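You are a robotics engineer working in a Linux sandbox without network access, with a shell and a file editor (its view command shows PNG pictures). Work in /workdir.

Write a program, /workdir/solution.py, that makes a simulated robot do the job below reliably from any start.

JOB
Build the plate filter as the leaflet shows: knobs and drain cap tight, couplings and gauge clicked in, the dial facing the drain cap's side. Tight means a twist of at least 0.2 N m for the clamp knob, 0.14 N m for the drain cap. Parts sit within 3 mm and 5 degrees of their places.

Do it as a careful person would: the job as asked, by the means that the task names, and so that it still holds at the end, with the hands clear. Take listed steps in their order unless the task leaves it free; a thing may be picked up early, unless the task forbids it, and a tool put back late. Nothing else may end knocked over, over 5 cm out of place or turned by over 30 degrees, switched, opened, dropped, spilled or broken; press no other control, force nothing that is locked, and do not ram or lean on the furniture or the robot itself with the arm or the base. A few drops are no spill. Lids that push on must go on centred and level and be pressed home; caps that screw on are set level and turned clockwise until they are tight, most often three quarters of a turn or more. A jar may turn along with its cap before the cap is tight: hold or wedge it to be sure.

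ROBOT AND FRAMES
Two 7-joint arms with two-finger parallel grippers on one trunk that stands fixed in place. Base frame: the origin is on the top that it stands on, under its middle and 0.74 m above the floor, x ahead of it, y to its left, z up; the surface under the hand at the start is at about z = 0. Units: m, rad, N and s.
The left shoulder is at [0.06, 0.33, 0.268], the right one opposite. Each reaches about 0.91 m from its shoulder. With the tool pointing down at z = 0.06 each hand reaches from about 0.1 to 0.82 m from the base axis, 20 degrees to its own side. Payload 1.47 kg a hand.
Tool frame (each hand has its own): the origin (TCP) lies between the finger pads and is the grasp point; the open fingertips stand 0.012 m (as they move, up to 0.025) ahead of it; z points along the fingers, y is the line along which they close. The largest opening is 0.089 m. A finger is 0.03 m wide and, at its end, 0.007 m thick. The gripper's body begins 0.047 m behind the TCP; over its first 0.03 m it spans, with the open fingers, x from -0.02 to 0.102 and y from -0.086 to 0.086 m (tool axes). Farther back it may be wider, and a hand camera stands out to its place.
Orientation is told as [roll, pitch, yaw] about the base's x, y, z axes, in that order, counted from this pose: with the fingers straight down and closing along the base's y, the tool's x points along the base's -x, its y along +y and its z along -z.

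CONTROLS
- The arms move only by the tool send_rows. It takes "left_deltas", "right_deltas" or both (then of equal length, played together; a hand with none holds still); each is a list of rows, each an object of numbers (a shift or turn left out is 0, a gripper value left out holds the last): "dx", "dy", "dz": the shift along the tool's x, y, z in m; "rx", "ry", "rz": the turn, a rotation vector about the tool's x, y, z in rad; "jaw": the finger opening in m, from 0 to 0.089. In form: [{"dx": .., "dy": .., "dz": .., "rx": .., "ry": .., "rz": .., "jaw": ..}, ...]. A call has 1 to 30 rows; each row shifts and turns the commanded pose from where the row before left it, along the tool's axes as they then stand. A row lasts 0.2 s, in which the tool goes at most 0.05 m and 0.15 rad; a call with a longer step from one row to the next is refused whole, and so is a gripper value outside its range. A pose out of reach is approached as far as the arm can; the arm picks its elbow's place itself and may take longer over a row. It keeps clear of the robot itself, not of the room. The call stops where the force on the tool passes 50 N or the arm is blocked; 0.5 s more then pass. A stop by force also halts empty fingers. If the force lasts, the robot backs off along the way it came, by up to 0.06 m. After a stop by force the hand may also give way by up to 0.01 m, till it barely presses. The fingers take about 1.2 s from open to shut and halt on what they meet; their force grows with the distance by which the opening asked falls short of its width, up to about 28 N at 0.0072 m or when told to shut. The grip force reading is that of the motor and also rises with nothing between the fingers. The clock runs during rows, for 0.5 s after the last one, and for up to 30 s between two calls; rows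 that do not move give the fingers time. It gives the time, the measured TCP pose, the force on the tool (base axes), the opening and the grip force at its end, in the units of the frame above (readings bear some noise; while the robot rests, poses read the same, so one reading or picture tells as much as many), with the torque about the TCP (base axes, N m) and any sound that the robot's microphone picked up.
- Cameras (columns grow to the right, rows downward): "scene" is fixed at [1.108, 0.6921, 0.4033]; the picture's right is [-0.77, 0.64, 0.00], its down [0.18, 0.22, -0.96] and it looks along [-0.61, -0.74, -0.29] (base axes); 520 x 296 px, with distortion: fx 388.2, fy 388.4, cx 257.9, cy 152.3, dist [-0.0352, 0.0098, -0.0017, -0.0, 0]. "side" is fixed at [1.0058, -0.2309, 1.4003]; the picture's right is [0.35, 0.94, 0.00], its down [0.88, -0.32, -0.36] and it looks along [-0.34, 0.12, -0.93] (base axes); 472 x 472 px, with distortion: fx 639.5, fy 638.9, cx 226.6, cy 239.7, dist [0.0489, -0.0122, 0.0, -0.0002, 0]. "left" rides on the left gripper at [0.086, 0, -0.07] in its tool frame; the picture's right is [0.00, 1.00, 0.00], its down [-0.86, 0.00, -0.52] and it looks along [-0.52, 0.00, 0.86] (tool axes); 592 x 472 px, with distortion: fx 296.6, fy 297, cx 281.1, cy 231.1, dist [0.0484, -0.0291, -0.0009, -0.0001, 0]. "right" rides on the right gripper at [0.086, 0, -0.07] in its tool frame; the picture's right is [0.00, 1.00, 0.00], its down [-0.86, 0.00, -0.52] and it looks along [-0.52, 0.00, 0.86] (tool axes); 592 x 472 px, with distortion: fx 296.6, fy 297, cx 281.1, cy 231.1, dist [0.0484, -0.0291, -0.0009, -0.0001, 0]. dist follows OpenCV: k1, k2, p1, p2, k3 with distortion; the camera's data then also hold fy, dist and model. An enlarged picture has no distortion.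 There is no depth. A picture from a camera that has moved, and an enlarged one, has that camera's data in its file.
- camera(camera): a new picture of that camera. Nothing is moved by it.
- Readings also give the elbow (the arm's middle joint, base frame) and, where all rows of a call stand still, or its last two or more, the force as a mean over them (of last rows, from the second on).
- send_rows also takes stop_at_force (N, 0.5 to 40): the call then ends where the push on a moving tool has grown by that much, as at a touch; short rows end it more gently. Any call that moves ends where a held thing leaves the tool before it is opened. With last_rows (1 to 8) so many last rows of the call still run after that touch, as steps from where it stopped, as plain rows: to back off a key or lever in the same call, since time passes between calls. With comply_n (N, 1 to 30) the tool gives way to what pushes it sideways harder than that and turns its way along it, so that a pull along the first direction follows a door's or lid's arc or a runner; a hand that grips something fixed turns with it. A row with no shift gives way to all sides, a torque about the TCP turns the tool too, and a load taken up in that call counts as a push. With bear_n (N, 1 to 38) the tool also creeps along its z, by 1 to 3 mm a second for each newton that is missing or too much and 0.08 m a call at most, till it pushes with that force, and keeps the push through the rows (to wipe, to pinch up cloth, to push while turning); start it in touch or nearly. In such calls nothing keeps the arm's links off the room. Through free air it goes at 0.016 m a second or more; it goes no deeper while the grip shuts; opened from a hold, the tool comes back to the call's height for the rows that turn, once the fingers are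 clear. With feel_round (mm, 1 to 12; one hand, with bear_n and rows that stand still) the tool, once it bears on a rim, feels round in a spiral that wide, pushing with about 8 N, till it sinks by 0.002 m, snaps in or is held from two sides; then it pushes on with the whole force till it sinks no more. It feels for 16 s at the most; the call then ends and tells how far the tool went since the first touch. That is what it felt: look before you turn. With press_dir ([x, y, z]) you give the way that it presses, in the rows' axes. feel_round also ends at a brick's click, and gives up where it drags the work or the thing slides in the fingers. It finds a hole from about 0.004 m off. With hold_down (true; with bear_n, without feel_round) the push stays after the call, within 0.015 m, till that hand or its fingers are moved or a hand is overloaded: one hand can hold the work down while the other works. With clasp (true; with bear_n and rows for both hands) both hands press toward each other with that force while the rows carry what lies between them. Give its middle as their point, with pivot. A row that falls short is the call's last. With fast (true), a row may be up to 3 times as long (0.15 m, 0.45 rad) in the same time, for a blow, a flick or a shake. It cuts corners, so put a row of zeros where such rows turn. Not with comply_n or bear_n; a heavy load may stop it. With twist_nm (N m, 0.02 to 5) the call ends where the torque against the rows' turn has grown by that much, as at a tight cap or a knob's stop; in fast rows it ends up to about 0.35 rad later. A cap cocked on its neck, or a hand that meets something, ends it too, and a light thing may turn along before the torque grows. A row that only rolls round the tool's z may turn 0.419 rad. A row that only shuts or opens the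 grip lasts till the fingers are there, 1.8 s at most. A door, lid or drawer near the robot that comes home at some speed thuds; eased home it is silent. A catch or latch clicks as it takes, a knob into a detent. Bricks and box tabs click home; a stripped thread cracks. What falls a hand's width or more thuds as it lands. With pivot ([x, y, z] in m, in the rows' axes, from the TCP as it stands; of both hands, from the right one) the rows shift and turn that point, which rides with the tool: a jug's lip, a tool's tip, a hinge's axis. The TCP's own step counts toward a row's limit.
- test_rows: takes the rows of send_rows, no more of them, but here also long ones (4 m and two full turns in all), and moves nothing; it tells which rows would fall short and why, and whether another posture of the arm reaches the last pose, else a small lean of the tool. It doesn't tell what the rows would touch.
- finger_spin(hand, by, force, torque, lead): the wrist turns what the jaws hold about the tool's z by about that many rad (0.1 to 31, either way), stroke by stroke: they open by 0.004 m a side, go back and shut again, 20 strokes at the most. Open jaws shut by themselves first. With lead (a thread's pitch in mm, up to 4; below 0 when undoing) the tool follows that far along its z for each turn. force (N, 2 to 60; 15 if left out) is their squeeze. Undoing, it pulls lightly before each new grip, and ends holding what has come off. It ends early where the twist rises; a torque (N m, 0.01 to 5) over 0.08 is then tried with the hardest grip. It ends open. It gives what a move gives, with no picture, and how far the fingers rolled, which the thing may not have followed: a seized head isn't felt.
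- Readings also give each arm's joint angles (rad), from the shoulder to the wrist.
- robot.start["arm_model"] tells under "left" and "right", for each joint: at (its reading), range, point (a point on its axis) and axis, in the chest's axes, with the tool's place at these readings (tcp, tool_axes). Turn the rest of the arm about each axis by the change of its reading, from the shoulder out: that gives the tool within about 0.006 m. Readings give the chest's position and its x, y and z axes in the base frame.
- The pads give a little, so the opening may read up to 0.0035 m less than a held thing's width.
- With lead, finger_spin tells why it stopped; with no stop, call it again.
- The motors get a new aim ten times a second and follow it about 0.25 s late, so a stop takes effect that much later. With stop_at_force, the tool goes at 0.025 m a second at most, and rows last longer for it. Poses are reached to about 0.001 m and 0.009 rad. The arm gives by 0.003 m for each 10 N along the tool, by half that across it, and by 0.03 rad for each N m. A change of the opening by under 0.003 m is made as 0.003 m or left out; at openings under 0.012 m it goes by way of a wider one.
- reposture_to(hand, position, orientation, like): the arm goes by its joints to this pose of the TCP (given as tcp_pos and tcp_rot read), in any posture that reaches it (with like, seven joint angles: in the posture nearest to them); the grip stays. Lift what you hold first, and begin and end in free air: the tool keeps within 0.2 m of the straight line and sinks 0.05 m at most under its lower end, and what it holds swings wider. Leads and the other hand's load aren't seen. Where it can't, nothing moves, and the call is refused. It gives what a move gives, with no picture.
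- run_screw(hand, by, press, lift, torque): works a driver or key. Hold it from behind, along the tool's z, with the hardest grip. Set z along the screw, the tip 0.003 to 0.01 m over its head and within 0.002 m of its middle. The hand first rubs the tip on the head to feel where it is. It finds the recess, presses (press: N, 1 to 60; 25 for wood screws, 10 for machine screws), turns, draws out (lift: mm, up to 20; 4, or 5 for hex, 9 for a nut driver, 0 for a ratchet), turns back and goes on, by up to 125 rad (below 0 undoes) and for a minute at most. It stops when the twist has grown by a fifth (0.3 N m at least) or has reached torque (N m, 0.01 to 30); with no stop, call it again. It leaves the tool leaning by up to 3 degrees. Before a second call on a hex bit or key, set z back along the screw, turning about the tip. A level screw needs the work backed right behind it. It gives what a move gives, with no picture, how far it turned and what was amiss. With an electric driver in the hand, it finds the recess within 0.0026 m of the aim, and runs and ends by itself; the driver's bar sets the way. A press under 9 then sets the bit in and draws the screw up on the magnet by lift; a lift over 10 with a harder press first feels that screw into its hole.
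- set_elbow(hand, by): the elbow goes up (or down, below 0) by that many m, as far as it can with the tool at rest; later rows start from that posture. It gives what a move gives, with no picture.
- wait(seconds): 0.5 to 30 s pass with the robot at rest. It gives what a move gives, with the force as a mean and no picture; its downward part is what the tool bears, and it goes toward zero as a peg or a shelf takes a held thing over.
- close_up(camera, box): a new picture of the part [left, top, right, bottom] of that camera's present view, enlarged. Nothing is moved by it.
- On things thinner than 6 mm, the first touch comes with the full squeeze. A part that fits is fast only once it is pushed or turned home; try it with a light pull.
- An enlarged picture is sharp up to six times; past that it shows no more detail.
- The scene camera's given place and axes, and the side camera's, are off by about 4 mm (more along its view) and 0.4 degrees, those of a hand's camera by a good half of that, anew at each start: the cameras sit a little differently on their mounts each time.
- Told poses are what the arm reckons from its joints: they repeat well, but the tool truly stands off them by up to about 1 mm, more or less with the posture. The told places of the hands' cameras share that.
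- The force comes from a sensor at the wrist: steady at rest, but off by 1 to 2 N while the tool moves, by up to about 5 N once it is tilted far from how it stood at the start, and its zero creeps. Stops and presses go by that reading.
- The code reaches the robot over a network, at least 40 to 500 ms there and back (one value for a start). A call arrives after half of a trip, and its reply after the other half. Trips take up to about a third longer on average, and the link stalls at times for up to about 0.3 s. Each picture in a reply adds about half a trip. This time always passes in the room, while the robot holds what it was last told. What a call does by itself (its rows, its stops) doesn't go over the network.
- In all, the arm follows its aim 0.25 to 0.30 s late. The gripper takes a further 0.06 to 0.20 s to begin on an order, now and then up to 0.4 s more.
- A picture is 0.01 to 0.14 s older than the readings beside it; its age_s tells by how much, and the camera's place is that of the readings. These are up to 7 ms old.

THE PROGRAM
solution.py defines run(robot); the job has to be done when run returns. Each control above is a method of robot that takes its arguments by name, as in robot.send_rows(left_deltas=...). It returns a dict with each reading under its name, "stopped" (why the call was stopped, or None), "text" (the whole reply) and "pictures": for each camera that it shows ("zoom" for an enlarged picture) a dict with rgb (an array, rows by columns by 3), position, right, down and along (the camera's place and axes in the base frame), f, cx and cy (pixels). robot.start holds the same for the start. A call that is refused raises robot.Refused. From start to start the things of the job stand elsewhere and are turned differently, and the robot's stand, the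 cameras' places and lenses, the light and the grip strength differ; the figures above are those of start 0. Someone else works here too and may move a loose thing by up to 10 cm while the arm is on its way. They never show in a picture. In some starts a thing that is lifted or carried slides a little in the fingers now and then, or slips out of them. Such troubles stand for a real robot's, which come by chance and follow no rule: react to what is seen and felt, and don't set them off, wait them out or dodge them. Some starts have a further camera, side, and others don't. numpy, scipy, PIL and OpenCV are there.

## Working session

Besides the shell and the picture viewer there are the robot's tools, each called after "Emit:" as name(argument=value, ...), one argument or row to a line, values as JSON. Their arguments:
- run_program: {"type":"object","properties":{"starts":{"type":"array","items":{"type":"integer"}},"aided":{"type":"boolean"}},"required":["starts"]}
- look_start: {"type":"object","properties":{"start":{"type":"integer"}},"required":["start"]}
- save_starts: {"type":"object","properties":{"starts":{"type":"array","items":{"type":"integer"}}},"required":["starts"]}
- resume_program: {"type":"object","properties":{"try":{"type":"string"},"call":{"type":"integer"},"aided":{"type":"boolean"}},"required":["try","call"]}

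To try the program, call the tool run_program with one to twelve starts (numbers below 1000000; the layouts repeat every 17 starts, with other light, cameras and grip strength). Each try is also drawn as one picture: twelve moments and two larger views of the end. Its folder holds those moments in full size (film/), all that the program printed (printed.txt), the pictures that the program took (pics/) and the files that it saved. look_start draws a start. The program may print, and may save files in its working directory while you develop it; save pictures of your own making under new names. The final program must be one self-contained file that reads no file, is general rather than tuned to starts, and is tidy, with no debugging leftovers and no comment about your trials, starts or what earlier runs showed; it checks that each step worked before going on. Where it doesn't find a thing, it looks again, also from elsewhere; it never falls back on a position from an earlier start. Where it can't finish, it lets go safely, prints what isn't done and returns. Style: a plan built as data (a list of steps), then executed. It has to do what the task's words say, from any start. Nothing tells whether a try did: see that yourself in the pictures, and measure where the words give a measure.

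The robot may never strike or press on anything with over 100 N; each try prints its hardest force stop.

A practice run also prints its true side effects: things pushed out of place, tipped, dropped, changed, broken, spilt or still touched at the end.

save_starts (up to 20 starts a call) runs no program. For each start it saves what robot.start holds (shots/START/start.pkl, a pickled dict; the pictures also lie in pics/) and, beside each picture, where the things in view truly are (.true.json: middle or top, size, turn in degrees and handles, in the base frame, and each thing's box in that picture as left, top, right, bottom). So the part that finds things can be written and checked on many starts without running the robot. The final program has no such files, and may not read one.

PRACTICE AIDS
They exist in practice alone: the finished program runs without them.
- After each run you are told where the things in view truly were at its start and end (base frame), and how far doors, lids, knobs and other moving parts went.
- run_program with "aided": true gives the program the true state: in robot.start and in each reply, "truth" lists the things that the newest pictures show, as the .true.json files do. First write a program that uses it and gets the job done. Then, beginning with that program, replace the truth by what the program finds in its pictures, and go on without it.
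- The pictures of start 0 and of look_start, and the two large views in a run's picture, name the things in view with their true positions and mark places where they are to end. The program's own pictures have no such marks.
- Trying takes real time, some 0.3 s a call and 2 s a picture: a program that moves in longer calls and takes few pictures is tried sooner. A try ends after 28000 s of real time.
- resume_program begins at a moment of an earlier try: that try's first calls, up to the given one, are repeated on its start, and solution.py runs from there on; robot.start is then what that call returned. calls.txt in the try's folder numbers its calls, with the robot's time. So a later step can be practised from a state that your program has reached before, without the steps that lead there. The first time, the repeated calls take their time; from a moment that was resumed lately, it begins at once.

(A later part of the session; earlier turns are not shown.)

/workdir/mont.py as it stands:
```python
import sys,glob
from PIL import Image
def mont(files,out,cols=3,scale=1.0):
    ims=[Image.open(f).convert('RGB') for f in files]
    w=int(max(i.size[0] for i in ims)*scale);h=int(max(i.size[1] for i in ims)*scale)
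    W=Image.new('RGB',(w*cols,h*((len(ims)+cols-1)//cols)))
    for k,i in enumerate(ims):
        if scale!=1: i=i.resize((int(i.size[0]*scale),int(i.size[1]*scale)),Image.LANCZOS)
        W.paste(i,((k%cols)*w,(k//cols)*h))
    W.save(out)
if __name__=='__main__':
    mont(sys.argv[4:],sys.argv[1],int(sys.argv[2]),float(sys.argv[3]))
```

View /workdir/v/a.png

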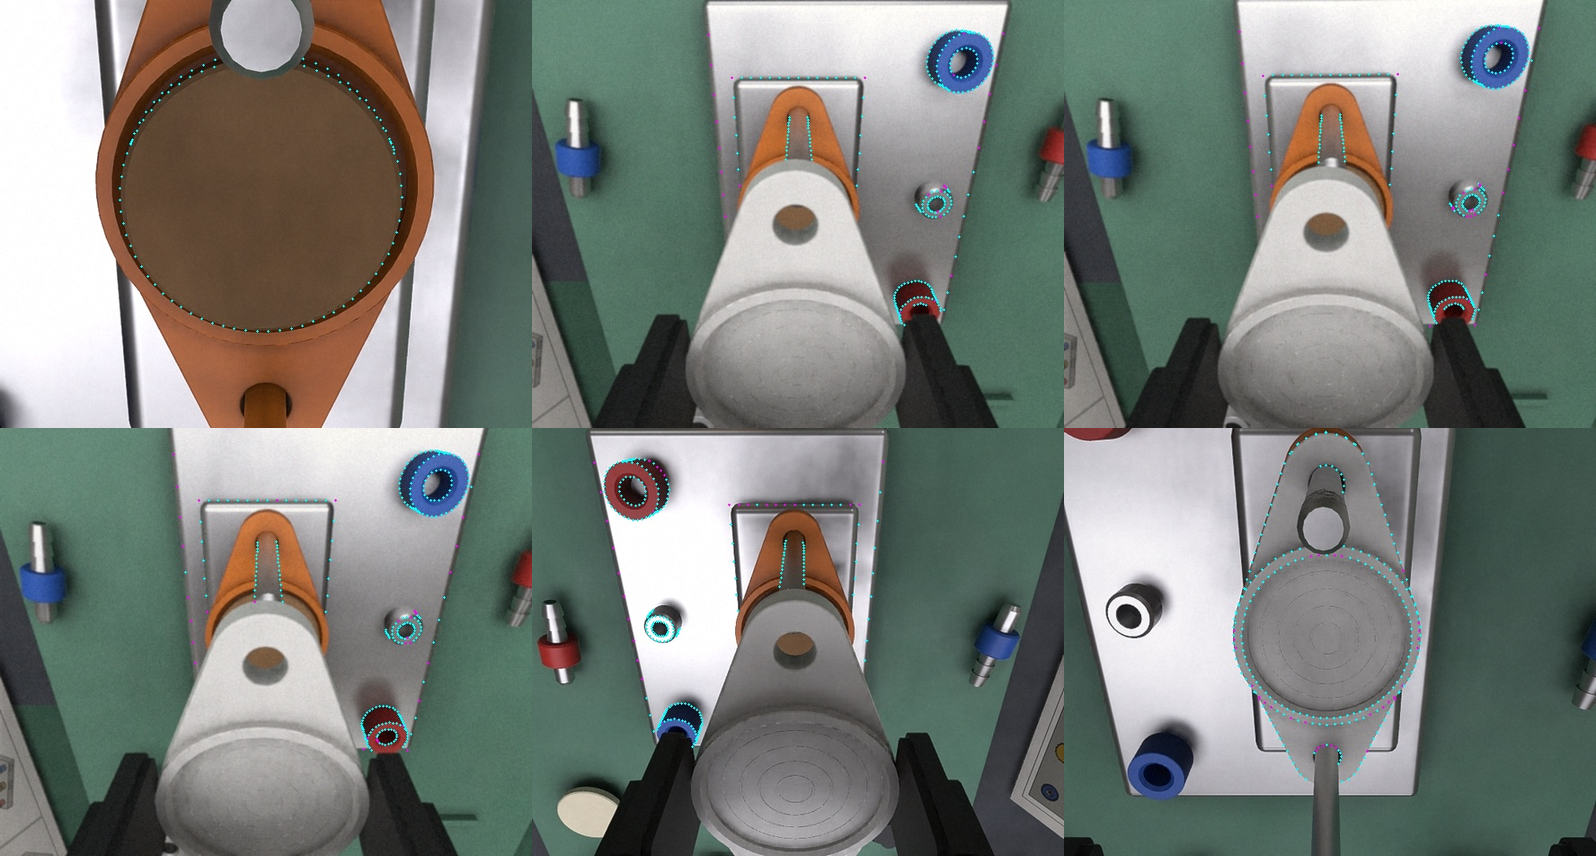

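```bash
cd /workdir && f() { sed -n $2p runs/036_start$1/dbg.txt | cut -c1-215 | sed 's/{.stop_at_force.: //; s/stopped in row//'; echo; }; f 10 216,246; f 15 368,400
```

```text
 534   818 1287 send8 3.5} l(500.1 -80.5 128.0|y-1.835 l-0.016,0.005) r1.12 q3 -0.1 g178 F[-0.1 -0.5  0.6] T-0.01 w46.1 [' 8 (left hand): FORCE']
 538   823 1294 sight fine pad 0.94 (499.7 -80.9 103.0|t0.1 y-109.4) d [-0.1 -0.1 -0.4] nv 1
 538   823 1294 === STEP 11 head on the stack
 538   823 1294 ROUTE head (435.0 -241.2 14.5|t8.4 y26.6) pick l(434.9 -237.6 38.3|y-1.110 l-0.147,-0.002) c0.16 r0.1 o71 put l(499.6 -80.1 131.8|y-1.571 l-0.000,-0.000) c0.11 r0.8 o63 g0.00 cpu0.0
 544   831 1302 examine head 0.40 (435.2 -239.8 14.6|t7.9 y27.1) d [0.3 1.2 0.2] nv 2
 544   831 1302 examine head 0.19 (443.5 -231.4 3.5|t1.6 y37.7) d [-1.4 -1.3  2.2] nv 2
 544   831 1302 polished head 0.40 (435.2 -239.8 14.6|t7.9 y27.1) cpu0.2
 544   831 1302 ROUTE head (435.2 -239.8 14.6|t7.9 y27.1) pick l(435.2 -236.5 38.5|y-1.102 l-0.137,0.003) c0.18 r0.3 o71 put l(499.6 -80.1 131.8|y-1.571 l-0.000,-0.000) c0.11 r0.9 o63 g0.00 cpu0.0
 548   839 1308 send9 4.5} l(434.7 -236.7 44.9|y-1.103 l-0.137,0.000) r0.24 q3 -0.1 g128 F[-0.9 -0.8  1.2] T0.01 w70.8 [' 9 (left hand): FORCE']
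 549   841 1311 send2 4.5} l(435.7 -235.6 44.0|y-1.098 l-0.135,-0.002) r0.24 q3 -0.1 g127 F[-1.   0.   1.6] T0.03 w70.8 [' 2 (left hand): FORCE']
 549   841 1311 TROUBLE Astray("something is in the fingers' way")
 556   850 1319 REPOSTURE swivel_for l [0.8, 0.71, 0.28, 1.0, -0.12, 1.35, -0.07] off like 0.01 
 573   876 1339 stock cpu0.0 MISSING [] gauge 0.72 (423.8 240.9 16.8|t89.5 y-208.3); head 0.40 (435.2 -239.8 14.6|t7.9 y27.1); knob 0.66 (315.2 165.0 1.3|t1.5 y33.0); drain cap 0.60 (549.7 211.4 8.3|t2.4 y0.5); knob
 573   876 1339 ROUTE head (435.2 -239.8 14.6|t7.9 y27.1) pick r(435.2 -236.5 38.5|y2.040 l-0.137,0.003) c0.07 r-1.4 o71 put r(499.6 -80.1 131.8|y1.570 l-0.000,-0.000) c0.09 r-0.9 o63 g0.00 cpu0.0
 579   885 1346 examine head 0.00 (432.0 -240.6 12.3|t9.7 y25.1) d [-2.1 -0.8 -2.4] nv 2
 579   885 1346 examine head 0.03 (444.8 -246.8 6.6|t5.8 y-220.1) d [ 1.7 -1.2 -0.8] nv 2
 579   885 1346 polished head 0.03 (444.8 -246.8 6.6|t5.8 y-220.1) cpu0.2
 595   903 1365 stock cpu3.2 MISSING [] gauge 0.72 (423.8 240.9 16.8|t89.5 y-208.3); knob 0.66 (315.2 165.0 1.3|t1.5 y33.0); drain cap 0.60 (549.7 211.4 8.3|t2.4 y0.5); knob 0.58 (434.7 71.3 6.5|t0.3 y23.0); red cou
 595   903 1365 ROUTE head (490.0 -251.9 12.3|t6.9 y25.3) pick r(487.1 -251.7 36.2|y2.015 l-0.005,-0.120) c0.35 r-1.5 o71 put r(499.6 -80.1 131.8|y1.570 l-0.000,-0.000) c0.09 r-1.0 o63 g0.00 cpu0.0
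 601   913 1372 examine head 0.64 (490.2 -252.2 12.0|t7.7 y25.1) d [ 0.  -0.5 -0.3] nv 2
 601   913 1372 examine head 0.64 (490.2 -252.2 12.0|t7.7 y25.1) d [0.1 0.1 0.1] nv 2
 601   913 1372 polished head 0.64 (490.2 -252.2 12.0|t7.7 y25.1) cpu0.1
 601   913 1372 ROUTE head (490.2 -252.2 12.0|t7.7 y25.1) pick r(487.0 -252.3 35.8|y2.013 l0.002,-0.135) c0.48 r-1.7 o71 put r(499.6 -80.1 131.8|y1.570 l-0.000,-0.000) c0.09 r-0.9 o63 g0.00 cpu0.0
 603   919 1375 send9 4.5} r(487.2 -252.1 35.5|y2.012 l-0.001,-0.135) r-1.60 q3 0.4 g41 F[-0.3 -0.3 -0.9] T0.03 w70.8 
 604   921 1379 send1  r(487.3 -252.2 35.3|y2.012 l-0.001,-0.137) r-1.60 q3 0.4 g41 F[ 0.5 -0.4 -0.8] T0.07 w56.0 
 608   927 1386 check_load 0.65 (500.1 -80.4 139.7|t0.4 y0.3) d [-0.2 -0.8 -1. ] rot [0.  0.1 0.2]
 609   927 1387 check_base 0.74 (499.5 -81.1 7.0|t0.0 y-0.1) d [-0.2 -1.1 -1. ] rot [-0.   0.  -0.1]
 615   932 1398 settled [-0.34 -0.05  0.1 ] 0.0096 q3 0.67
 616   936 1401 send12 3.5} r(499.8 -80.6 130.6|y1.571 l-0.007,-0.009) r-0.89 q3 0.6 g48 F[ 0.1 -0.2 -4.8] T0.02 w56.0 
 620   940 1406 sight head 0.54 (499.4 -81.3 106.4|t0.4 y0.2) d [-0.5 -0.8 -0.1] nv 1
 620   940 1406 === STEP 12 first knob on its rod

 901  1320 1961  send1  l(567.4 80.5 88.7|y-0.143 l-0.000,-0.002) r-0.15 q3 -0.4 g75 F[-1.4  0.7  5. ] T0.0 w12.0 
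 902  1321 1963  send1  l(567.7 80.4 88.6|y-0.143 l-0.001,-0.005) r-0.15 q3 -0.4 g75 F[-1.2  1.   9.3] T0.0 w12.0 
 903  1322 1965  send1  l(568.7 80.4 88.5|y-0.142 l-0.000,-0.000) r-0.15 q3 -0.4 g75 F[-1.2  1.4 13.3] T0.02 w12.0 
 904  1323 1967  send1  l(568.4 80.5 88.3|y-0.142 l-0.002,-0.002) r-0.15 q3 -0.4 g75 F[-0.8  1.3 15.6] T0.0 w12.0 
 905  1324 1970  send1  l(567.9 80.5 87.8|y-0.142 l-0.004,-0.007) r-0.15 q3 -0.4 g75 F[-0.5  1.5 19.3] T0.01 w12.0 
 906  1325 1972  send1  l(567.2 80.6 83.7|y-0.142 l-0.001,-0.005) r-0.15 q3 -0.4 g75 F[-0.7  0.4 18. ] T0.01 w12.0 ['heard: snap']
 907  1326 1974 PUSH (True, np.float64(1.2089250457661405e-05))
 909  1329 1976 === STEP 21 gauge in the head
 909  1329 1977 DETOUR gauge (396.9 380.8 18.6|t89.5 y-18.0) pick l(448.1 364.3 39.3|y-0.802 l-0.009,-0.006) c0.20 r0.7 o55 put l(402.2 -6.5 36.6|y-3.002 l0.000,0.000) c0.09 r2.1 o47 g0.90 cpu1.3
 915  1337 1987 examine gauge 0.75 (396.9 381.0 17.7|t90.0 y-18.0) d [-0.1  0.1 -1.3] nv 2
 915  1337 1987 examine gauge 0.76 (396.9 381.0 17.7|t90.0 y-18.0) d [-0. -0. -0.] nv 2
 915  1337 1987 polished gauge 0.76 (396.9 381.0 17.7|t90.0 y-18.0) cpu0.2
 915  1337 1989 DETOUR gauge (396.9 381.0 17.7|t90.0 y-18.0) pick l(448.2 364.2 38.0|y-0.804 l0.001,-0.001) c0.26 r0.7 o55 put l(402.2 -6.5 36.6|y-3.002 l0.000,0.000) c0.09 r2.1 o47 g0.90 cpu1.3
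 917  1343 1994 send9 4.5} l(447.2 364.1 47.5|y-0.800 l0.001,-0.004) r0.99 q3 -0.7 g83 F[0.3 0.1 0. ] T0.01 w54.8 [' 8 (left hand): FORCE']
 918  1344 1996 send3 4.5} l(447.9 364.8 47.1|y-0.800 l0.001,-0.004) r0.99 q3 -0.7 g83 F[-0.7 -0.5  1.3] T0.02 w54.8 [' 3 (left hand): FORCE']
 918  1344 1996 TROUBLE Astray("something is in the fingers' way")
 933  1357 2008 stock cpu0.0 MISSING [] gauge 0.76 (396.9 381.0 17.7|t90.0 y-18.0)
 933  1357 2010 DETOUR gauge (396.9 381.0 17.7|t90.0 y-18.0) pick l(448.2 364.2 38.0|y2.338 l0.001,-0.001) c0.64 r-2.5 o55 put l(401.2 2.4 36.6|y-0.908 l-0.000,-0.000) c0.11 r0.0 o47 g0.70 cpu1.4
 939  1364 2016 examine gauge 0.00 (399.5 381.1 18.5|t85.0 y-13.5) d [3.5 3.7 4.7] nv 2
 939  1364 2016 examine gauge 0.00 (407.9 389.5 11.4|t92.0 y-17.9) d [ 0.7 -0.   0.5] nv 2
 939  1364 2016 polished gauge 0.00 (399.5 381.1 18.5|t85.0 y-13.5) cpu0.2
 950  1374 2024 REPOSTURE swivel_for l [0.34, -0.11, -0.68, 2.04, 0.17, 1.37, 0.91] off like 0.02 
 954  1377 2029 stock cpu0.7 MISSING [] gauge 0.79 (452.2 395.5 18.1|t89.8 y-24.2)
 954  1377 2029 ROUTE gauge (452.2 395.5 18.1|t89.8 y-24.2) pick l(504.9 372.0 40.4|y-0.426 l0.190,0.446) c0.17 r0.2 o55 put l(478.5 19.4 185.3|y-0.007 l-0.008,-1.082) c0.42 r-2.1 o47 g0.00 cpu0.0
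 960  1383 2034 examine gauge 0.75 (452.2 395.7 17.6|t90.1 y-24.3) d [-0.   0.1 -0.8] nv 2
 960  1383 2034 examine gauge 0.75 (452.2 395.6 17.6|t90.1 y-24.3) d [-0.1  0.  -0. ] nv 2
 960  1383 2034 polished gauge 0.75 (452.2 395.6 17.6|t90.1 y-24.3) cpu0.2
 960  1383 2034 ROUTE gauge (452.2 395.6 17.6|t90.1 y-24.3) pick l(504.9 371.9 39.6|y-0.423 l0.202,0.447) c0.17 r0.4 o55 put l(478.5 19.4 185.3|y-0.007 l-0.008,-1.082) c0.42 r-2.1 o47 g0.00 cpu0.1
 962  1388 2037 send9 4.5} l(505.0 371.6 39.7|y-0.426 l0.202,0.446) r0.48 q3 -0.4 g55 F[0.6 0.  0.1] T0.04 w54.8 
 963  1390 2041 send1  l(505.0 371.6 39.8|y-0.424 l0.203,0.446) r0.48 q3 -0.4 g55 F[0.5 0.  0.3] T0.04 w40.0 
 970  1399 2051 check_load 0.64 (500.5 18.0 145.5|t0.1 y-0.6) d [ 0.2 -0.1 -1. ] rot [ 0.2 -0.1 -0.1]
 971  1399 2052 check_base 0.62 (500.8 18.7 107.8|t0.7 y0.3) d [-0.3 -0.6  0.1] rot [-0.   0.   0.1]
 977  1403 2056 settled [-0.34 -0.75 -0.73] 0.0043 q3 0.31
```

```bash
cd /workdir && f() { sed -n $2p runs/036_start$1/dbg.txt | cut -c1-250 | sed 's/{.stop_at_force.: //; s/stopped in row//'; echo; }; f 16 440,505; f 13 374,402
```

```text
1092  1484 2133 send4 3.5} l(412.1 -9.5 40.4|y-2.823 l-0.000,-0.000) r1.96 q3 0.2 g110 F[-0.2  0.7  0.1] T0.01 w74.0 [' 3 (left hand): FORCE']
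1094  1486 2136 send4 3.5} l(410.3 -9.1 40.4|y-2.823 l0.003,0.008) r1.96 q3 0.2 g110 F[0.  0.6 0.1] T0.01 w74.0 [' 3 (left hand): FORCE']
1096  1488 2140 send4 3.5} l(410.5 -8.0 40.2|y-2.831 l0.005,0.009) r1.97 q3 0.2 g109 F[-0.2  1.2  0.4] T0.01 w74.0 [' 3 (left hand): FORCE']
1098  1490 2143 send4 3.5} l(412.1 -10.1 40.1|y-2.822 l-0.007,0.005) r1.97 q3 0.2 g109 F[-0.1  0.6  0.2] T0.01 w74.0 [' 3 (left hand): FORCE']
1100  1493 2147 send4 3.5} l(412.2 -9.1 40.0|y-2.822 l0.001,0.000) r1.96 q3 0.2 g109 F[-0.1  0.3  0.3] T0.0 w74.0 [' 3 (left hand): FORCE']
1102  1495 2150 send4 3.5} l(410.4 -10.0 39.8|y-2.832 l0.005,0.007) r1.96 q3 0.2 g109 F[-0.3  0.6  0.5] T0.01 w74.0 [' 3 (left hand): FORCE']
1104  1496 2153 check_load 0.25 (425.2 -43.3 35.7|t87.9 y-245.5) d [-0.8 -0.3 -1.3] rot [1.8 0.5 6.9]
1104  1496 2153 check_load 0.32 (426.1 -43.0 35.3|t87.3 y-243.3) d [-1.3 -0.6 -1.3] rot [1.9 2.2 9. ]
1104  1496 2153 check_load 0.27 (424.3 -43.7 37.5|t87.8 y-243.1) d [-0.4 -0.4  0.1] rot [ 3.9 -4.   8.9]
1104  1496 2153 check_load 0.32 (421.5 -45.0 36.5|t85.8 y-254.6) d [-1.2 -0.6  1.1] rot [ 4.5 -0.7 -1.3]
1104  1496 2153 check_load 0.29 (424.6 -43.4 37.0|t87.3 y-243.0) d [0.8 0.1 0.5] rot [1.8 2.6 9.3]
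1104  1496 2153 check_load 0.26 (423.2 -43.6 38.7|t87.4 y-240.9) d [0.9 0.1 1.6] rot [ 3.9 -2.7 11. ]
1104  1496 2153 check_load 0.28 (422.8 -44.4 37.2|t88.2 y-249.2) d [ 0.5  0.1 -0.2] rot [0.4 3.8 3.4]
1104  1496 2153 check_load 0.31 (420.9 -45.1 38.0|t89.9 y-254.5) d [-2.2 -0.8 -0.6] rot [ 0.9 -3.1 -2.1]
1104  1496 2153 check_load 0.34 (421.2 -44.9 37.8|t88.1 y-251.2) d [-1.2 -0.3  0.3] rot [0.7 3.7 0.6]
1104  1496 2154 check_load 0.28 (421.8 -45.3 36.3|t87.8 y-258.7) d [-1.4 -1.2 -0.7] rot [ 3.4 -4.7 -5.8]
1107  1500 2159 send8 3.5} l(411.1 -9.1 39.8|y-2.823 l0.007,0.008) r1.96 q3 0.2 g109 F[-0.2  0.8  0.5] T0.01 w74.0 [' 7 (left hand): FORCE']
1109  1502 2162 send4 3.5} l(412.2 -8.9 40.0|y-2.832 l-0.004,0.004) r1.97 q3 0.2 g109 F[-0.4  0.6  0.5] T0.01 w74.0 [' 3 (left hand): FORCE']
1111  1504 2165 send4 3.5} l(410.1 -9.8 39.5|y-2.823 l0.003,0.001) r1.95 q3 0.2 g109 F[-0.2  0.6  0.5] T0.01 w74.0 [' 3 (left hand): FORCE']
1113  1506 2168 send4 3.5} l(411.2 -9.3 39.3|y-2.823 l0.008,0.008) r1.95 q3 0.2 g109 F[-0.3  0.4  0.3] T0.01 w74.0 [' 3 (left hand): FORCE']
1115  1508 2171 send4 3.5} l(411.0 -9.5 39.2|y-2.823 l-0.004,0.006) r1.96 q3 0.2 g109 F[-0.7  0.9  0.5] T0.01 w74.0 [' 3 (left hand): FORCE']
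1117  1510 2175 send4 3.5} l(412.2 -8.5 39.1|y-2.831 l0.005,0.002) r1.96 q3 0.2 g109 F[-0.4  0.3  0.3] T0.01 w74.0 [' 3 (left hand): FORCE']
1119  1512 2178 send4 3.5} l(411.2 -10.4 38.8|y-2.823 l-0.003,0.004) r1.96 q3 0.2 g108 F[0.5 0.3 0.2] T0.0 w74.0 [' 2 (left hand): FORCE']
1121  1515 2182 send4 3.5} l(412.6 -9.3 38.7|y-2.821 l0.009,0.008) r1.95 q3 0.2 g108 F[-0.1  0.6  0.1] T0.01 w74.0 [' 3 (left hand): FORCE']
1123  1517 2186 send4 3.5} l(409.7 -9.3 38.6|y-2.830 l-0.003,0.004) r1.96 q3 0.2 g108 F[-0.5  0.4  0.1] T0.01 w74.0 [' 3 (left hand): FORCE']
1125  1519 2189 send4 3.5} l(410.8 -8.2 38.5|y-2.821 l0.008,0.008) r1.95 q3 0.2 g108 F[-0.2  0.1  0.1] T0.01 w74.0 [' 3 (left hand): FORCE']
1127  1521 2192 send4 3.5} l(411.4 -10.7 38.7|y-2.830 l-0.002,0.005) r1.96 q3 0.2 g108 F[-0.1  0.9  0.5] T0.01 w74.0 [' 3 (left hand): FORCE']
1129  1523 2196 send4 3.5} l(412.2 -7.5 38.5|y-2.821 l-0.002,0.005) r1.96 q3 0.2 g108 F[-0.5  0.7  0.3] T0.02 w74.0 [' 3 (left hand): FORCE']
1131  1525 2199 send4 3.5} l(410.4 -10.9 37.9|y-2.829 l0.010,0.008) r1.95 q3 0.2 g108 F[-0.4  0.8 -0.3] T0.02 w74.0 [' 3 (left hand): FORCE']
1132  1526 2201 TROUBLE Trouble('the gauge would not go down into place')
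1135  1531 2206  send8 3.5} l(407.9 -10.3 38.4|y3.046 l0.000,0.003) r2.33 q3 0.3 g104 F[-0.1  0.6  0.4] T0.01 w74.0 [' 7 (left hand): FORCE']
1137  1534 2211 DETOUR gauge (403.5 -47.1 23.8|t90.2 y84.3) pick l(408.8 6.7 43.9|y0.983 l-0.004,-0.001) c0.45 r-1.9 o55 put l(400.8 -7.3 36.6|y-3.002 l0.000,0.000) c0.09 r2.1 o47 g0.90 cpu2.5
1144  1546 2222 examine gauge 0.29 (398.7 -45.5 19.7|t87.1 y84.2) d [-4.9  1.6 -1.7] nv 2
1144  1546 2222 examine gauge 0.00 (435.0 -34.9 17.0|t90.1 y-231.4) d [-0.2 -0.2 -0.1] nv 2
1144  1546 2222 polished gauge 0.74 (398.6 -46.7 17.1|t90.3 y87.1) cpu0.5
1144  1546 2222 ROUTE gauge (398.6 -46.7 17.1|t90.3 y87.1) pick l(401.8 17.8 37.0|y-1.622 l-0.841,0.041) c2.81 r2.3 o47 put l(479.3 20.4 192.0|y3.135 l-0.005,-0.733) c0.24 r1.6 o47 g0.30 cpu0.2
1150  1559 2230 send9 4.5} l(402.0 17.7 37.0|y-1.616 l-0.842,0.035) r2.57 q3 -0.0 g110 F[0.  0.6 0.5] T0.0 w47.4 
1151  1561 2234 send1  l(402.1 17.7 37.2|y-1.615 l-0.842,0.033) r2.57 q3 -0.0 g110 F[0.  0.5 0.7] T0.01 w40.0 
1157  1569 2243 check_load 0.78 (500.6 21.1 146.0|t0.7 y0.3) d [ 1.  -0.4 -0.7] rot [0.1 0.3 0.2]
1158  1569 2244 check_base 0.79 (499.4 18.7 107.4|t0.6 y-180.4) d [-0.2 -1.2 -0.3] rot [ 0.  -0.  -0.1]
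1164  1572 2249 settled [ 0.01  0.21 -0.33] 0.0028 q3 0.63
1165  1575 2253 send8 3.5} l(478.1 19.1 189.4|y3.128 l-0.020,-0.736) r1.43 q3 0.6 g83 F[-0.3  0.7  0.7] T-0.06 w40.0 [' 8 (left hand): FORCE']
1170  1580 2258 sight gauge 0.70 (499.2 19.2 124.0|t0.2 y-0.6) d [-0.   1.1 -0.2] nv 1
1170  1580 2258 sight gauge 0.70 (499.2 19.2 124.0|t0.2 y-0.6) d [-0.   1.1 -0.2] nv 1
1170  1580 2258 sight gauge 0.70 (499.2 19.2 124.0|t0.2 y-0.6) d [ 0.   1.1 -0.2] nv 1
1170  1580 2258 === STEP 22 dial toward the drain cap's side
1172  1581 2259 sight gauge 0.70 (499.1 19.0 123.9|t0.3 y-0.5) d [ 0.  -0.1 -0.1] nv 1
1172  1581 2259 sight gauge 0.70 (499.1 19.0 123.9|t0.3 y-0.5) d [ 0.  -0.1 -0.1] nv 1
1172  1581 2260 sight gauge 0.70 (499.2 19.0 123.9|t0.3 y-0.5) d [ 0.  -0.1 -0.1] nv 1
1172  1581 2260 === STEP 23 gauge clicked in
1178  1590 2266 send6 4.5} l(499.3 18.5 226.4|y-0.004 l-0.000,-0.003) r-0.68 q3 0.4 g95 F[-0.1  0.2  0. ] T0.0 w0.0 
1180  1592 2269 send4 3.5} l(499.5 18.3 223.2|y-0.004 l-0.000,-0.002) r-0.68 q3 0.4 g95 F[-0.3  0.7  0.6] T0.0 w0.0 [' 3 (left hand): FORCE']
1181  1593 2271  send1  l(499.9 18.0 222.9|y-0.013 l-0.000,-0.005) r-0.67 q3 0.4 g95 F[-0.5  0.8  4. ] T0.0 w0.0 
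1182  1594 2274  send1  l(500.4 18.0 222.7|y-0.014 l-0.002,-0.002) r-0.67 q3 0.4 g95 F[-1.5  0.8  8.6] T0.0 w0.0 
1183  1595 2276  send1  l(500.2 17.8 222.6|y-0.006 l-0.002,-0.002) r-0.68 q3 0.4 g95 F[-0.7  1.5 10.9] T0.0 w0.0 
1184  1596 2278  send1  l(500.2 18.0 222.5|y-0.014 l-0.003,-0.005) r-0.67 q3 0.4 g95 F[-1.4  1.  15. ] T0.0 w0.0 
1185  1596 2281  send1  l(499.9 18.0 221.6|y-0.007 l-0.002,0.000) r-0.68 q3 0.4 g95 F[-2.7  2.7 18.8] T-0.07 w0.0 ['heard: snap']
1186  1597 2283 PUSH (True, np.float64(-0.0003687293334453945))
1188  1599 2285 === STEP 24 dial still toward the drain cap's side
1190  1600 2286 sight gauge 0.62 (499.5 18.8 122.3|t0.4 y-1.0) d [-0.  -0.  -0.9] nv 1
1190  1600 2287 sight gauge 0.61 (499.5 18.8 122.2|t0.4 y-1.2) d [-0.   0.  -0.9] nv 1
1190  1600 2287 sight gauge 0.61 (499.5 18.8 122.3|t0.4 y-1.0) d [-0.  -0.  -0.9] nv 1
1190  1600 2287 === DONE

 912  1340 1955 DETOUR blue coupling (598.8 -16.5 18.9|t91.4 y14.4) pick r(619.6 -11.4 38.7|y0.241 l-0.001,0.024) c0.15 r0.2 o35 put r(407.0 -5.6 38.7|y1.047 l0.009,0.015) c0.08 r-0.2 o27 g0.20 cpu2.4
 914  1347 1959 send9 4.5} r(619.5 -11.5 38.4|y0.242 l0.003,0.024) r0.21 q3 -0.1 g61 F[ 0.7 -0.5  0.3] T-0.01 w34.8 
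 915  1349 1962 send1  r(619.6 -11.5 38.6|y0.242 l0.003,0.024) r0.21 q3 -0.1 g61 F[ 0.7 -0.3  0.2] T-0.01 w19.9 
 919  1354 1968 check_load 0.59 (396.3 -23.6 38.6|t89.6 y-120.1) d [-0.7 -0.1 -0.9] rot [ 0.4 -0.3  0. ]
 923  1360 1972 send8 3.5} r(407.5 -6.2 39.2|y1.046 l0.012,0.025) r-0.33 q3 0.0 g108 F[ 1.1 -0.3  0.2] T-0.01 w19.9 
 925  1362 1975 ROUTE blue coupling (396.9 -23.6 18.1|t89.7 y-120.1) pick l(413.9 5.0 38.0|y1.050 l-0.440,0.273) c0.16 r-1.2 o35 put l(560.2 1.0 69.7|y-1.388 l-1.030,-0.191) c0.52 r2.2 o27 g0.00 cpu0.3
 935  1377 1986 examine blue coupling 0.53 (396.0 -22.6 19.4|t91.0 y-119.6) d [-1.   1.1  0.9] nv 2
 935  1377 1986 examine blue coupling 0.53 (396.0 -22.6 19.3|t90.9 y60.4) d [0.  0.  0.2] nv 2
 935  1377 1986 polished blue coupling 0.53 (396.0 -22.6 19.4|t91.0 y-119.6) cpu0.2
 935  1377 1986 ROUTE blue coupling (396.0 -22.6 19.4|t91.0 y-119.6) pick l(413.0 6.5 38.6|y1.058 l-0.462,0.281) c0.17 r-1.1 o35 put l(560.2 1.0 69.7|y-1.388 l-1.030,-0.191) c0.52 r2.2 o27 g0.00 cpu0.1
 941  1386 1992 send9 4.5} l(413.4 7.5 38.6|y1.055 l-0.465,0.281) r-0.94 q3 0.0 g39 F[0.1 0.8 0.7] T0.0 w34.8 
 942  1387 1993 TROUBLE Trouble('the fingers missed the blue coupling')
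 944  1390 1996 ROUTE blue coupling (396.0 -22.6 19.4|t91.0 y-119.6) pick r(413.0 6.5 38.6|y1.058 l-0.462,0.281) c0.20 r-0.2 o35 put r(553.8 -1.4 69.7|y-1.039 l-0.902,-0.531) c0.66 r2.2 o27 g0.00 cpu0.5
 955  1405 2007 examine blue coupling 0.00 (393.6 -24.6 17.8|t85.0 y-123.7) d [-1.3 -2.8  0.6] nv 2
 955  1405 2007 examine blue coupling 0.03 (412.7 -9.2 28.1|t89.3 y-163.2) d [-0.1  0.7  1.2] nv 2
 955  1405 2007 polished blue coupling 0.03 (412.7 -9.2 28.1|t89.3 y-163.2) cpu0.2
 969  1417 2022 stock cpu0.9 MISSING [] gauge 0.64 (382.9 263.6 18.2|t89.5 y-1.0); blue coupling 0.51 (389.2 -55.1 18.6|t90.9 y79.6)
 969  1417 2023 ROUTE blue coupling (389.2 -55.1 18.6|t90.9 y79.6) pick r(395.3 -24.6 39.3|y1.391 l-0.527,0.117) c0.25 r-0.4 o35 put r(553.0 -0.1 67.1|y-1.039 l-0.902,-0.531) c0.67 r2.2 o27 g0.15 cpu0.6
 977  1428 2031 examine blue coupling 0.59 (389.7 -55.2 18.7|t90.7 y80.6) d [ 0.1 -0.   0.2] nv 2
 977  1428 2031 examine blue coupling 0.59 (389.7 -55.2 18.7|t90.7 y80.3) d [-0.   0.   0.1] nv 2
 977  1428 2031 polished blue coupling 0.59 (389.7 -55.2 18.7|t90.7 y80.6) cpu0.2
 977  1428 2031 ROUTE blue coupling (389.7 -55.2 18.7|t90.7 y80.6) pick r(395.2 -24.7 39.6|y1.409 l-0.526,0.107) c0.25 r-0.5 o35 put r(553.0 -0.1 67.1|y-1.039 l-0.902,-0.531) c0.67 r2.2 o27 g0.15 cpu0.4
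 984  1438 2037 send9 4.5} r(395.9 -24.8 39.6|y1.410 l-0.527,0.111) r-0.39 q3 0.0 g91 F[ 1.1 -0.6  0.1] T-0.09 w34.8 
 985  1440 2040 send1  r(395.6 -24.7 39.6|y1.406 l-0.524,0.102) r-0.38 q3 0.0 g92 F[ 1.3 -0.7  0.6] T-0.13 w19.9 
 990  1449 2051 check_load 0.79 (564.0 -19.4 53.0|t0.8 y-239.3) d [-1.1 -0.8  0. ] rot [-0.5 -0.4  0. ]
 991  1449 2052 check_base 0.59 (498.0 -80.4 7.2|t0.0 y0.2) d [-0.3  0.6 -0.8] rot [ 0.   0.  -0.3]
 993  1450 2055 settled [ 0.21 -0.08  0.13] 0.0056 q3 -0.40
 994  1452 2059 send8 3.5} r(553.8 0.8 72.1|y-1.052 l-0.897,-0.516) r2.22 q3 -0.4 g56 F[1.1 0.2 0.4] T-0.15 w19.9 [' 6 (right hand): FORCE']
 995  1463 2087 send1 {'bear_n': 9.0, 'feel_round': 3.0, 'press_dir': ''} r(553.9 1.0 65.6|y-1.098 l-0.937,-0.510) r2.25 q3 -0.4 g50 F[1.1 0.1 2.1] T-0.14 w19.6 ['the right tool went since the first touch: [0.0001, -0.0002, -0.0046]', '
```

```bash
cd /workdir && f() { sed -n $2p runs/036_start$1/dbg.txt | cut -c1-250 | sed 's/{.stop_at_force.: //; s/stopped in row//'; echo; }; n=$(grep -n "STEP 21" runs/036_start16/dbg.txt | cut -d: -f1); f 16 $n,$((n+24)); ls runs/036_start16/fits | grep -n "^10[0-9][0-9]" | head -30 | tr '\n' ' '
```

```text
 991  1379 2001 === STEP 21 gauge in the head
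 998  1385 2006 sight gauge 0.14 (500.9 22.0 125.4|t0.6 y-5.5) d [1.  1.9 1.9] nv 2
 998  1385 2006 sight gauge 0.15 (500.7 21.8 125.5|t0.4 y-23.0) d [1.5 1.5 2. ] nv 2
 998  1385 2006 sight gauge 0.15 (500.6 22.1 122.6|t2.1 y30.4) d [-0.1  0.7 -0.9] nv 2
1031  1406 2028 stock cpu1.0 MISSING [] gauge 0.44 (355.0 387.3 10.7|t88.3 y-79.7)
1031  1406 2030 DETOUR gauge (355.0 387.3 10.7|t88.3 y-79.7) pick l(369.2 352.9 27.0|y0.186 l-0.113,0.432) c0.13 r-0.2 o89 put l(410.5 -9.6 33.2|y-2.827 l-0.000,-0.000) c1.13 r1.9 o81 g2.55 cpu2.1
1039  1419 2039 examine gauge 0.36 (355.4 388.0 11.9|t87.9 y-79.6) d [0.5 0.8 1.6] nv 2
1039  1419 2039 examine gauge 0.01 (386.8 336.5 9.7|t93.3 y-219.0) d [ 0.6 -1.1  3.4] nv 2
1039  1419 2039 polished gauge 0.38 (355.4 387.8 11.8|t86.5 y-79.6) cpu0.4
1039  1419 2041 DETOUR gauge (355.4 387.8 11.8|t86.5 y-79.6) pick l(367.8 353.5 27.0|y0.194 l-0.134,0.358) c0.11 r-0.0 o89 put l(410.5 -9.6 30.2|y-2.827 l-0.000,-0.000) c1.44 r1.9 o81 g2.20 cpu2.0
1041  1426 2045 send9 4.5} l(367.4 352.8 27.7|y0.197 l-0.137,0.353) r0.04 q3 -0.1 g79 F[0.  0.1 0.2] T0.02 w88.8 
1042  1427 2048 send1  l(367.5 353.0 28.1|y0.197 l-0.137,0.353) r0.04 q3 -0.1 g79 F[0.  0.1 0.7] T0.02 w74.0 
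1047  1436 2058 check_load 0.24 (423.8 -44.3 36.6|t89.6 y-248.7) d [-0.2 -0.2 -1.4] rot [0.5 0.5 3.2]
1047  1436 2058 check_load 0.25 (426.0 -43.2 34.3|t86.9 y-244.8) d [-0.6 -0.3 -1.8] rot [2.  4.3 6.9]
1047  1436 2059 check_load 0.27 (426.0 -43.1 36.3|t87.8 y-241.9) d [ 0.4 -0.1 -1. ] rot [ 3.2 -0.8  9.5]
1047  1436 2059 check_load 0.32 (420.7 -44.9 37.7|t87.6 y-257.7) d [0.3 0.2 0.9] rot [ 3.3 -1.5 -5.3]
1047  1436 2059 check_load 0.28 (425.8 -42.9 35.5|t86.4 y-242.0) d [ 1.2  0.3 -0.1] rot [2.2 5.  9.7]
1047  1436 2059 check_load 0.27 (425.0 -42.4 36.6|t85.1 y-238.2) d [1.  0.5 1.5] rot [ 5.2  1.6 12.6]
1047  1436 2059 check_load 0.37 (422.0 -44.9 37.0|t87.3 y-252.2) d [1.4 0.4 0.4] rot [2.2 3.2 0.1]
1047  1436 2059 check_load 0.35 (420.9 -45.0 37.9|t89.9 y-255.0) d [-2.  -0.5 -0.6] rot [ 1.3 -2.7 -3.2]
1047  1436 2059 check_load 0.26 (425.7 -43.3 34.4|t86.7 y-245.3) d [-1.2 -0.4 -2. ] rot [ 4.5 -1.4  5.9]
1047  1436 2059 check_load 0.31 (421.0 -45.0 37.4|t89.0 y-259.6) d [-1.5 -0.8 -0.5] rot [ 2.2 -3.2 -7.5]
1050  1441 2064 send8 3.5} l(410.7 -9.9 41.9|y-2.821 l-0.003,0.010) r1.98 q3 0.2 g112 F[-0.1  0.5  0.6] T0.01 w74.0 [' 6 (left hand): FORCE']
1052  1443 2067 send5 3.5} l(412.2 -9.1 41.7|y-2.829 l0.005,0.006) r1.98 q3 0.2 g111 F[-0.2  1.   0.3] T0.01 w74.0 [' 3 (left hand): FORCE']
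1054  1445 2071 send5 3.5} l(410.4 -9.8 41.7|y-2.821 l0.003,0.005) r1.97 q3 0.2 g112 F[0.1 0.5 0.2] T0.01 w74.0 [' 2 (left hand): FORCE']

93:1039_examinegauge_01.jpg 94:1039_examinegauge_36.jpg 95:1047_check_load_24.jpg 96:1047_check_load_25.jpg 97:1047_check_load_26.jpg 98:1047_check_load_27.jpg 99:1047_check_load_28.jpg 100:1047_check_load_31.jpg 101:1047_check_load_32.jpg 102:1047_check_load_35.jpg 103:1047_check_load_37.jpg 104:1076_check_load_24.jpg 105:1076_check_load_27.jpg 106:1076_check_load_28.jpg 107:1076_check_load_29.jpg 108:1076_check_load_30.jpg 
```

```bash
cd /workdir/runs/036_start16/fits; python /workdir/mont.py /workdir/v/a.png 1 1 1039_examinegauge_36.jpg 1047_check_load_37.jpg; cd /workdir; cat src/d_search.py
```

```text
# ---------------------------------------------------------------- searching pictures

MAT_COLOUR = np.array([113.0, 145.0, 125.0])
PALETTE = (     # name, log(red / green), log(blue / green), green; with the mat brought to its own colour
    ("green", -0.25, -0.15, 145), ("green", -0.38, -0.2, 100), ("green", -0.32, -0.18, 55), ("green", -0.2, -0.12, 185),
    ("orange", 0.46, -0.68, 138), ("orange", 0.62, -1.0, 90), ("brown", 0.25, -0.35, 131),
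    ("yellow", 0.12, -0.8, 190), ("yellow", 0.17, -1.2, 110), ("yellow", 0.1, -0.9, 70),
    ("red", 0.75, -0.05, 80), ("red", 1.2, 0.0, 40), ("blue", -0.4, 0.45, 110), ("blue", -0.7, 0.8, 55),
    ("white", 0, -0.04, 225), ("steel", 0, 0, 135), ("grey", 0, 0.02, 82), ("black", -0.03, 0, 40),
)
COLOUR_NAMES = np.array([entry[0] for entry in PALETTE])


def colour_features(rgb):
    log = np.log(np.asarray(rgb, np.float32) + 2)
    return np.stack([log[..., 0] - log[..., 1], log[..., 2] - log[..., 1], 0.3 * log[..., 1]], axis=-1)


def balanced(view):
    """The picture with its camera's colour cast taken out, and its own exposure if the mat shows in it."""
    rgb = cv2.GaussianBlur(view.rgb.astype(np.float32), (0, 0), 1.0) * view.gains
    sample = rgb[::4, ::4].reshape(-1, 3)
    mat = np.linalg.norm((colour_features(sample) - colour_features(MAT_COLOUR))[:, :2], axis=1) < 0.07
    return rgb * (MAT_COLOUR[1] / np.percentile(sample[mat, 1], 60) if mat.mean() > 0.04 else 1)


def shade_mask(view):
    """Small spots that are much darker than a dark ground, as round a black thing on the bench top."""
    grey = cv2.GaussianBlur(view.rgb.mean(axis=2).astype(np.float32), (0, 0), 1.5)
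    size = int(0.012 * view.f / view.eye[2]) | 1
    ground = cv2.morphologyEx(grey, cv2.MORPH_CLOSE, np.ones((size, size)))
    spots = ((grey < 0.72 * ground) & (colour_mask(view, DARK) > 0)).astype(np.uint8)
    return cv2.morphologyEx(spots, cv2.MORPH_CLOSE, np.ones((size, size)))


def colour_mask(view, names):
    if names == ("shade",):
        return shade_mask(view)
    if view.labels is None:
        centres = np.array([(r, b, 0.3 * np.log(g + 2)) for _, r, b, g in PALETTE], np.float32)
        view.labels = np.argmax(colour_features(balanced(view)) @ centres.T - 0.5 * np.sum(centres ** 2, axis=1), axis=-1)
    return np.isin(COLOUR_NAMES, names)[view.labels].astype(np.uint8)


def mat_gains(views, base):
    """Channel gains that bring the mat, as one camera sees it, to its own colour."""
    grid = np.array(list(itertools.product(range(MAT[0] + 9, MAT[1], 12), range(MAT[2] + 9, MAT[3], 12), [0])))
    points = apply(base, grid * MM)
    colours = np.vstack([v.sample(v.rgb, v.project(points)[0][None])[0][v.shows(points)] for v in views]).astype(float)
    green = colours[:, 1] > 0.54 * (colours[:, 0] + colours[:, 2])
    return (MAT_COLOUR / np.median(colours[green] if green.sum() > 50 else colours, axis=0)).astype(np.float32)


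def patches(view, names, areas, height):
    """Where the patches of these colours lie, if their area (mm^2) suits."""
    mask = cv2.morphologyEx(colour_mask(view, names), cv2.MORPH_CLOSE, np.ones((3, 3)))
    _, _, stats, centres = cv2.connectedComponentsWithStats(mask)
    places = view.on_level(centres[1:], height)
    rays = places - view.eye
    depth = rays @ view.camera[:3, 2]
    area = stats[1:, cv2.CC_STAT_AREA] * (depth / view.f / MM) ** 2 * depth / np.abs(rays[:, 2])
    return places[(area > areas[0]) & (area < areas[1]) & view.shows(places)]


def edge_maps(view):
    """For eight directions: how clearly an edge runs across that direction near each pixel."""
    if view.maps is None:
        gx, gy = (cv2.Sobel(view.tones, cv2.CV_32F, *d, scale=1 / 8) for d in ((1, 0), (0, 1)))
        energy = [np.sum((gx * np.cos(a) + gy * np.sin(a)) ** 2, axis=2, dtype=np.float32) for a in np.arange(8) * np.pi / 8]
        spread = max(0.8, 0.8 * MM * view.f / (view.eye[2] - 0.02))
        maps = [np.maximum(energy[k] - 3 * energy[k - 4], 0) for k in range(8)]
        view.maps = np.array([cv2.GaussianBlur(m / (m + 0.25 ** 2), (0, 0), spread) for m in maps])
    return view.maps


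def sweep(shape, pose, views, shifts):
    """Score a shape at many shifts of a pose. Gives the best score and its pose."""
    total, count = np.zeros(len(shifts)), 0
    middle = apply(pose, shape.middle)
    for view in views:
        eye = apply(inverse(pose), view.eye)
        points, tangents = (a[::2] for a in shape.edges_from(eye))
        keep = ~shape.hides(points, eye)
        pixels = view.project(apply(pose, points[keep]))[0]
        along = view.project(apply(pose, points[keep] + 1e-4 * tangents[keep]))[0] - pixels
        direction = np.round(np.arctan2(-along[:, 0], along[:, 1]) / (np.pi / 8)).astype(int) % 8
        moves = view.project(middle + shifts)[0] - view.project(middle)[0]
        maps = edge_maps(view)
        u, v = (np.clip(np.rint(pixels[:, k] + moves[:, k, None]).astype(np.int32), 0, maps.shape[2 - k] - 1) for k in (0, 1))
        total += maps[direction, v, u].sum(axis=1)
        count += len(pixels)
    best = np.argmax(total)
    return total[best] / max(count, 1), shifted(pose, shifts[best])


def shift_grid(reach, heights, step=2 * MM):
    run = np.arange(-reach, reach + step / 2, step)
    return np.array(list(itertools.product(run, run, heights)))


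def rests(kind):
    """The ways that a kind of part can lie on a level top, as rotations."""
    upright, lying, over = np.eye(3), turn(Y * np.pi / 2), turn(Y * np.pi)
    leaning = turn(Y * np.radians(76))
    ways = {"plate": [(upright, 24, np.pi)], "head": [(upright, 24, np.pi)], "pad": [(upright, 1, 0)],
            "knob": [(upright, 4, np.pi / 3), (leaning @ turn(Z * np.pi / 6), 18, 2 * np.pi), (over, 4, np.pi / 3)],
            "cap": [(upright, 1, 0), (lying, 9, np.pi)],
            "coupling": [(lying, 24, 2 * np.pi)], "gauge": [(lying, 30, 2 * np.pi)]}[kind.family]
    return [turn(Z * yaw) @ R for R, count, whole in ways for yaw in spread(count, whole)]


def resting(kind, R, place, level):
    """The pose of a part that is turned by R and rests on a level, its coloured stretch over place."""
    _, foot, top = kind.painted
    pose = frame(R, place - R @ Z * (foot + top) / 2 * MM)
    return shifted(pose, Z * (level - apply(pose, kind.shape.skin)[:, 2].min()))


def colour_share(kind, pose, views, colours=None, stretch=None):
    """How much of a stretch of the part's axis has the colours in the pictures."""
    radius, foot, top = stretch or kind.painted
    ring = circle(radius)[::2]
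    points = apply(pose, np.array([(x, y, h) for x, y in ring for h in (foot, top)]) * MM)
    shares = []
    for view in views:
        if view.shows(points).mean() > 0.6:
            area = np.zeros(view.rgb.shape[:2], np.uint8)
            cv2.fillConvexPoly(area, cv2.convexHull(np.rint(view.project(points)[0]).astype(np.int32)), 1)
            shares.append(colour_mask(view, colours or kind.colours)[area > 0].mean())
    return float(np.mean(shares)) if shares else 0.0


def right_way_round(kind, pose, views):
    """The gauge's outline is the same from the front and the back: tell them by the face that shows."""
    if kind.family != "gauge":
        return pose
    dial, votes = pose @ SIDEWAYS, 0.0
    for view in views:
        facing = unit(view.eye - dial[:3, 3]) @ dial[:3, 2]
        face = shifted(dial, dial[:3, 2] * np.sign(facing) * 9 * MM)
        if abs(facing) > 0.4 and view.shows(face[None, :3, 3]).all():
            votes += facing * (colour_share(kind, face, [view], LIGHT, (13, -0.5, 0.5)) - 0.5)
    return spun(pose, np.pi) if votes < 0 else pose


LOOSE = np.array([5 * MM] * 3 + [0.15, 0.15, 0.2])


def measure(kind, guess, views, scales=COARSE, slack=LOOSE):
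    """A Part fitted to the pictures from a guess at its pose, scored by its edges and its colour."""
    pose, score = fit(kind.shape, guess, views, slack, scales)
    colour_hidden = kind.family == "gauge" and abs(pose[2, 2]) > 0.8
    share = 1.0 if colour_hidden else colour_share(kind, pose, views) / 0.6
    return Part(kind, right_way_round(kind, pose, views), score * min(1.0, share))


def polished(part, views):
    """The best fit close about a part's pose: a shadow or a highlight may have drawn the first one aside."""
    for _ in range(2):
        about = frame(p=part.middle)
        jolts = [frame(p=Z * side * 3 * MM) for side in (-1, 1)]
        jolts += [spun(about, side * 0.13) @ inverse(about) for side in (-1, 1) if part.kind.family != "pad"]
        best = max((measure(part.kind, jolt @ part.pose, views, FINE) for jolt in jolts), key=lambda p: p.score)
        if best.score < part.score + 0.02:
            break
        part = best
    return part


def levelled(pose):
    """A pose that is upright but for the error of measuring, made quite upright."""
    return frame(swing(pose[:3, 2], Z) @ pose[:3, :3], pose[:3, 3]) if angle_between(pose[:3, 2], Z) < 0.035 else pose


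def recognise(kind, place, views, level, reach):
    """The best fit of a kind of part about a place, as a Part."""
    views = [v for v in views if v.shows(place + 0.012 * np.array([X, Y, -X, -Y])).sum() >= 3]
    views = sorted(views, key=lambda v: np.linalg.norm(v.project(place)[0] - np.array(v.rgb.shape[1::-1]) / 2))[:3]
    if not views:
        return Part(kind, frame(p=place))
    shifts = shift_grid(reach, np.array([-8, -2, 3, 8]) * MM if len(views) > 1 else [0])
    guesses = sorted((sweep(kind.shape, resting(kind, R, place, level), views, shifts) for R in rests(kind)), key=lambda g: -g[0])
    part = max((measure(kind, guess, views, COARSE[1:4]) for _, guess in guesses[:4]), key=lambda p: p.score)
    return polished(part, views) if 0.35 < part.score < 0.7 else part


def overlap(a, b):
    """Whether two parts would take up the same room."""
    return any(p.kind.shape.distance(apply(inverse(p.pose), q.middle)) < 5 * MM for p, q in ((a, b), (b, a)))


def find_parts(views, kinds, base, leaflet, known=(), least=0.42):
    """Search the pictures for loose parts of these kinds, best first, leaving out what is known."""
    level, found = base[2, 3], []
    for kind in kinds:
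        places = [(p, floor) for floor in (level, level + BASE_TOP * MM) for names in kind.cues for v in views
                  for p in patches(v, names, kind.blob, floor + 0.012)]
        tried = []
        for place, floor in places:
            x, y, _ = apply(inverse(base), place) / MM
            in_the_air = floor > level and BASE.distance(np.array([x, y, 10]) * MM) > 0
            off_bench = not (MAT[0] - 150 < x < MAT[1] + 55 and MAT[2] - 70 < y < MAT[3] + 80)
            behind = leaflet is not None and np.all(np.abs(apply(inverse(leaflet), place)[:2] + (0.2, 0)) < (0.2, 0.215))
            on_port = kind.family == "coupling" and np.hypot(x - PORT_X, abs(y) - PORT_SPAN) < 16
            if in_the_air or off_bench or behind or on_port or any(flat_distance(place, p) < 0.008 for p in tried):
                continue
            if any(p.score > 0.6 and p.kind.shape.distance(apply(inverse(p.pose), place)) < 2 * MM
                   for p in (*known, *found) if kind.family != "head" or p.kind.family != "plate" or p in known):
                continue
            tried.append(place)
            part = recognise(kind, place, views, floor, 0.02 if kind.family in ("head", "knob") else 0.012)
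            if part.score > least and BASE.distance(apply(inverse(base), part.middle)) > 2 * MM:
                found.append(part)
    chosen = []
    for part in sorted(found, key=lambda p: -p.score):
        if not any(overlap(part, other) for other in (*known, *chosen)):
            chosen.append(part)
    return chosen


def find_base(views):
    """The base's pose and its score, from a red and a blue patch that lie as far apart as its ports."""
    best = (None, 0.0)
    height = (MAT_THICKNESS + PORT_TOP - 5) * MM
    for view in views:
        for red, blue in itertools.product(*(patches(view, (name,), (80, 1100), height) for name in ("red", "blue"))):
            if abs(np.linalg.norm(blue - red) - 2 * PORT_SPAN * MM) < 0.012:
                R = axes_from(Z, blue - red)
                guess = frame(R, (red + blue) / 2 - R @ (PORT_X, 0, PORT_TOP - 5) * MM)
                trial = fit(BASE, guess, [view], np.array([5 * MM, 5 * MM, 2 * MM, 0.003, 0.003, 0.05]), COARSE[:3])
                best = max(best, trial, key=lambda t: t[1])
    return best


def find_leaflet(views, base):
    """The place of the leaflet's lower edge: light within the board's border, dark outside it. None if unseen."""
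    along, up = np.linspace(-200, 200, 17), np.array([15, 40, 70, 100])
    within = [(0, y, 7) for y in along] + [(0, side * 204, h) for side in (-1, 1) for h in up]
    within = apply(LEAFLET_LEAN, np.array(within) * MM)
    around = np.array([(7, y, 0) for y in along] + [(x, side * 217, 0) for side in (-1, 1) for x in (0, -8, -16, -24)]) * MM
    points, signs = np.vstack([within, around]), np.repeat([1.0, -1.0], len(within))
    shifts = np.array(list(itertools.product(np.arange(-330, -125, 4), np.arange(-200, 201, 8), [-MAT_THICKNESS]))) * MM
    light = [cv2.morphologyEx(colour_mask(v, LIGHT), cv2.MORPH_CLOSE, np.ones((7, 7))) for v in views]
    best = (None, 0.45)
    for yaw in np.radians(np.arange(-24, 25, 1.5)):
        world = apply(base, (points @ turn(Z * yaw).T)[None] + shifts[:, None])
        votes, looks = np.zeros(world.shape[:2]), np.zeros(world.shape[:2])
        for view, mask in zip(views, light):
            u, v = np.rint(view.project(world)[0]).astype(int).transpose(2, 0, 1)
            seen = (u >= 0) & (u < mask.shape[1]) & (v >= 0) & (v < mask.shape[0])
            votes[seen] += mask[v[seen], u[seen]] - 0.5
            looks += seen
        score = np.mean(2 * signs * votes / np.maximum(looks, 1), axis=1)
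        if score.max() > best[1]:
            best = (base @ frame(turn(Z * yaw), shifts[np.argmax(score)]), score.max())
    return best[0]
```

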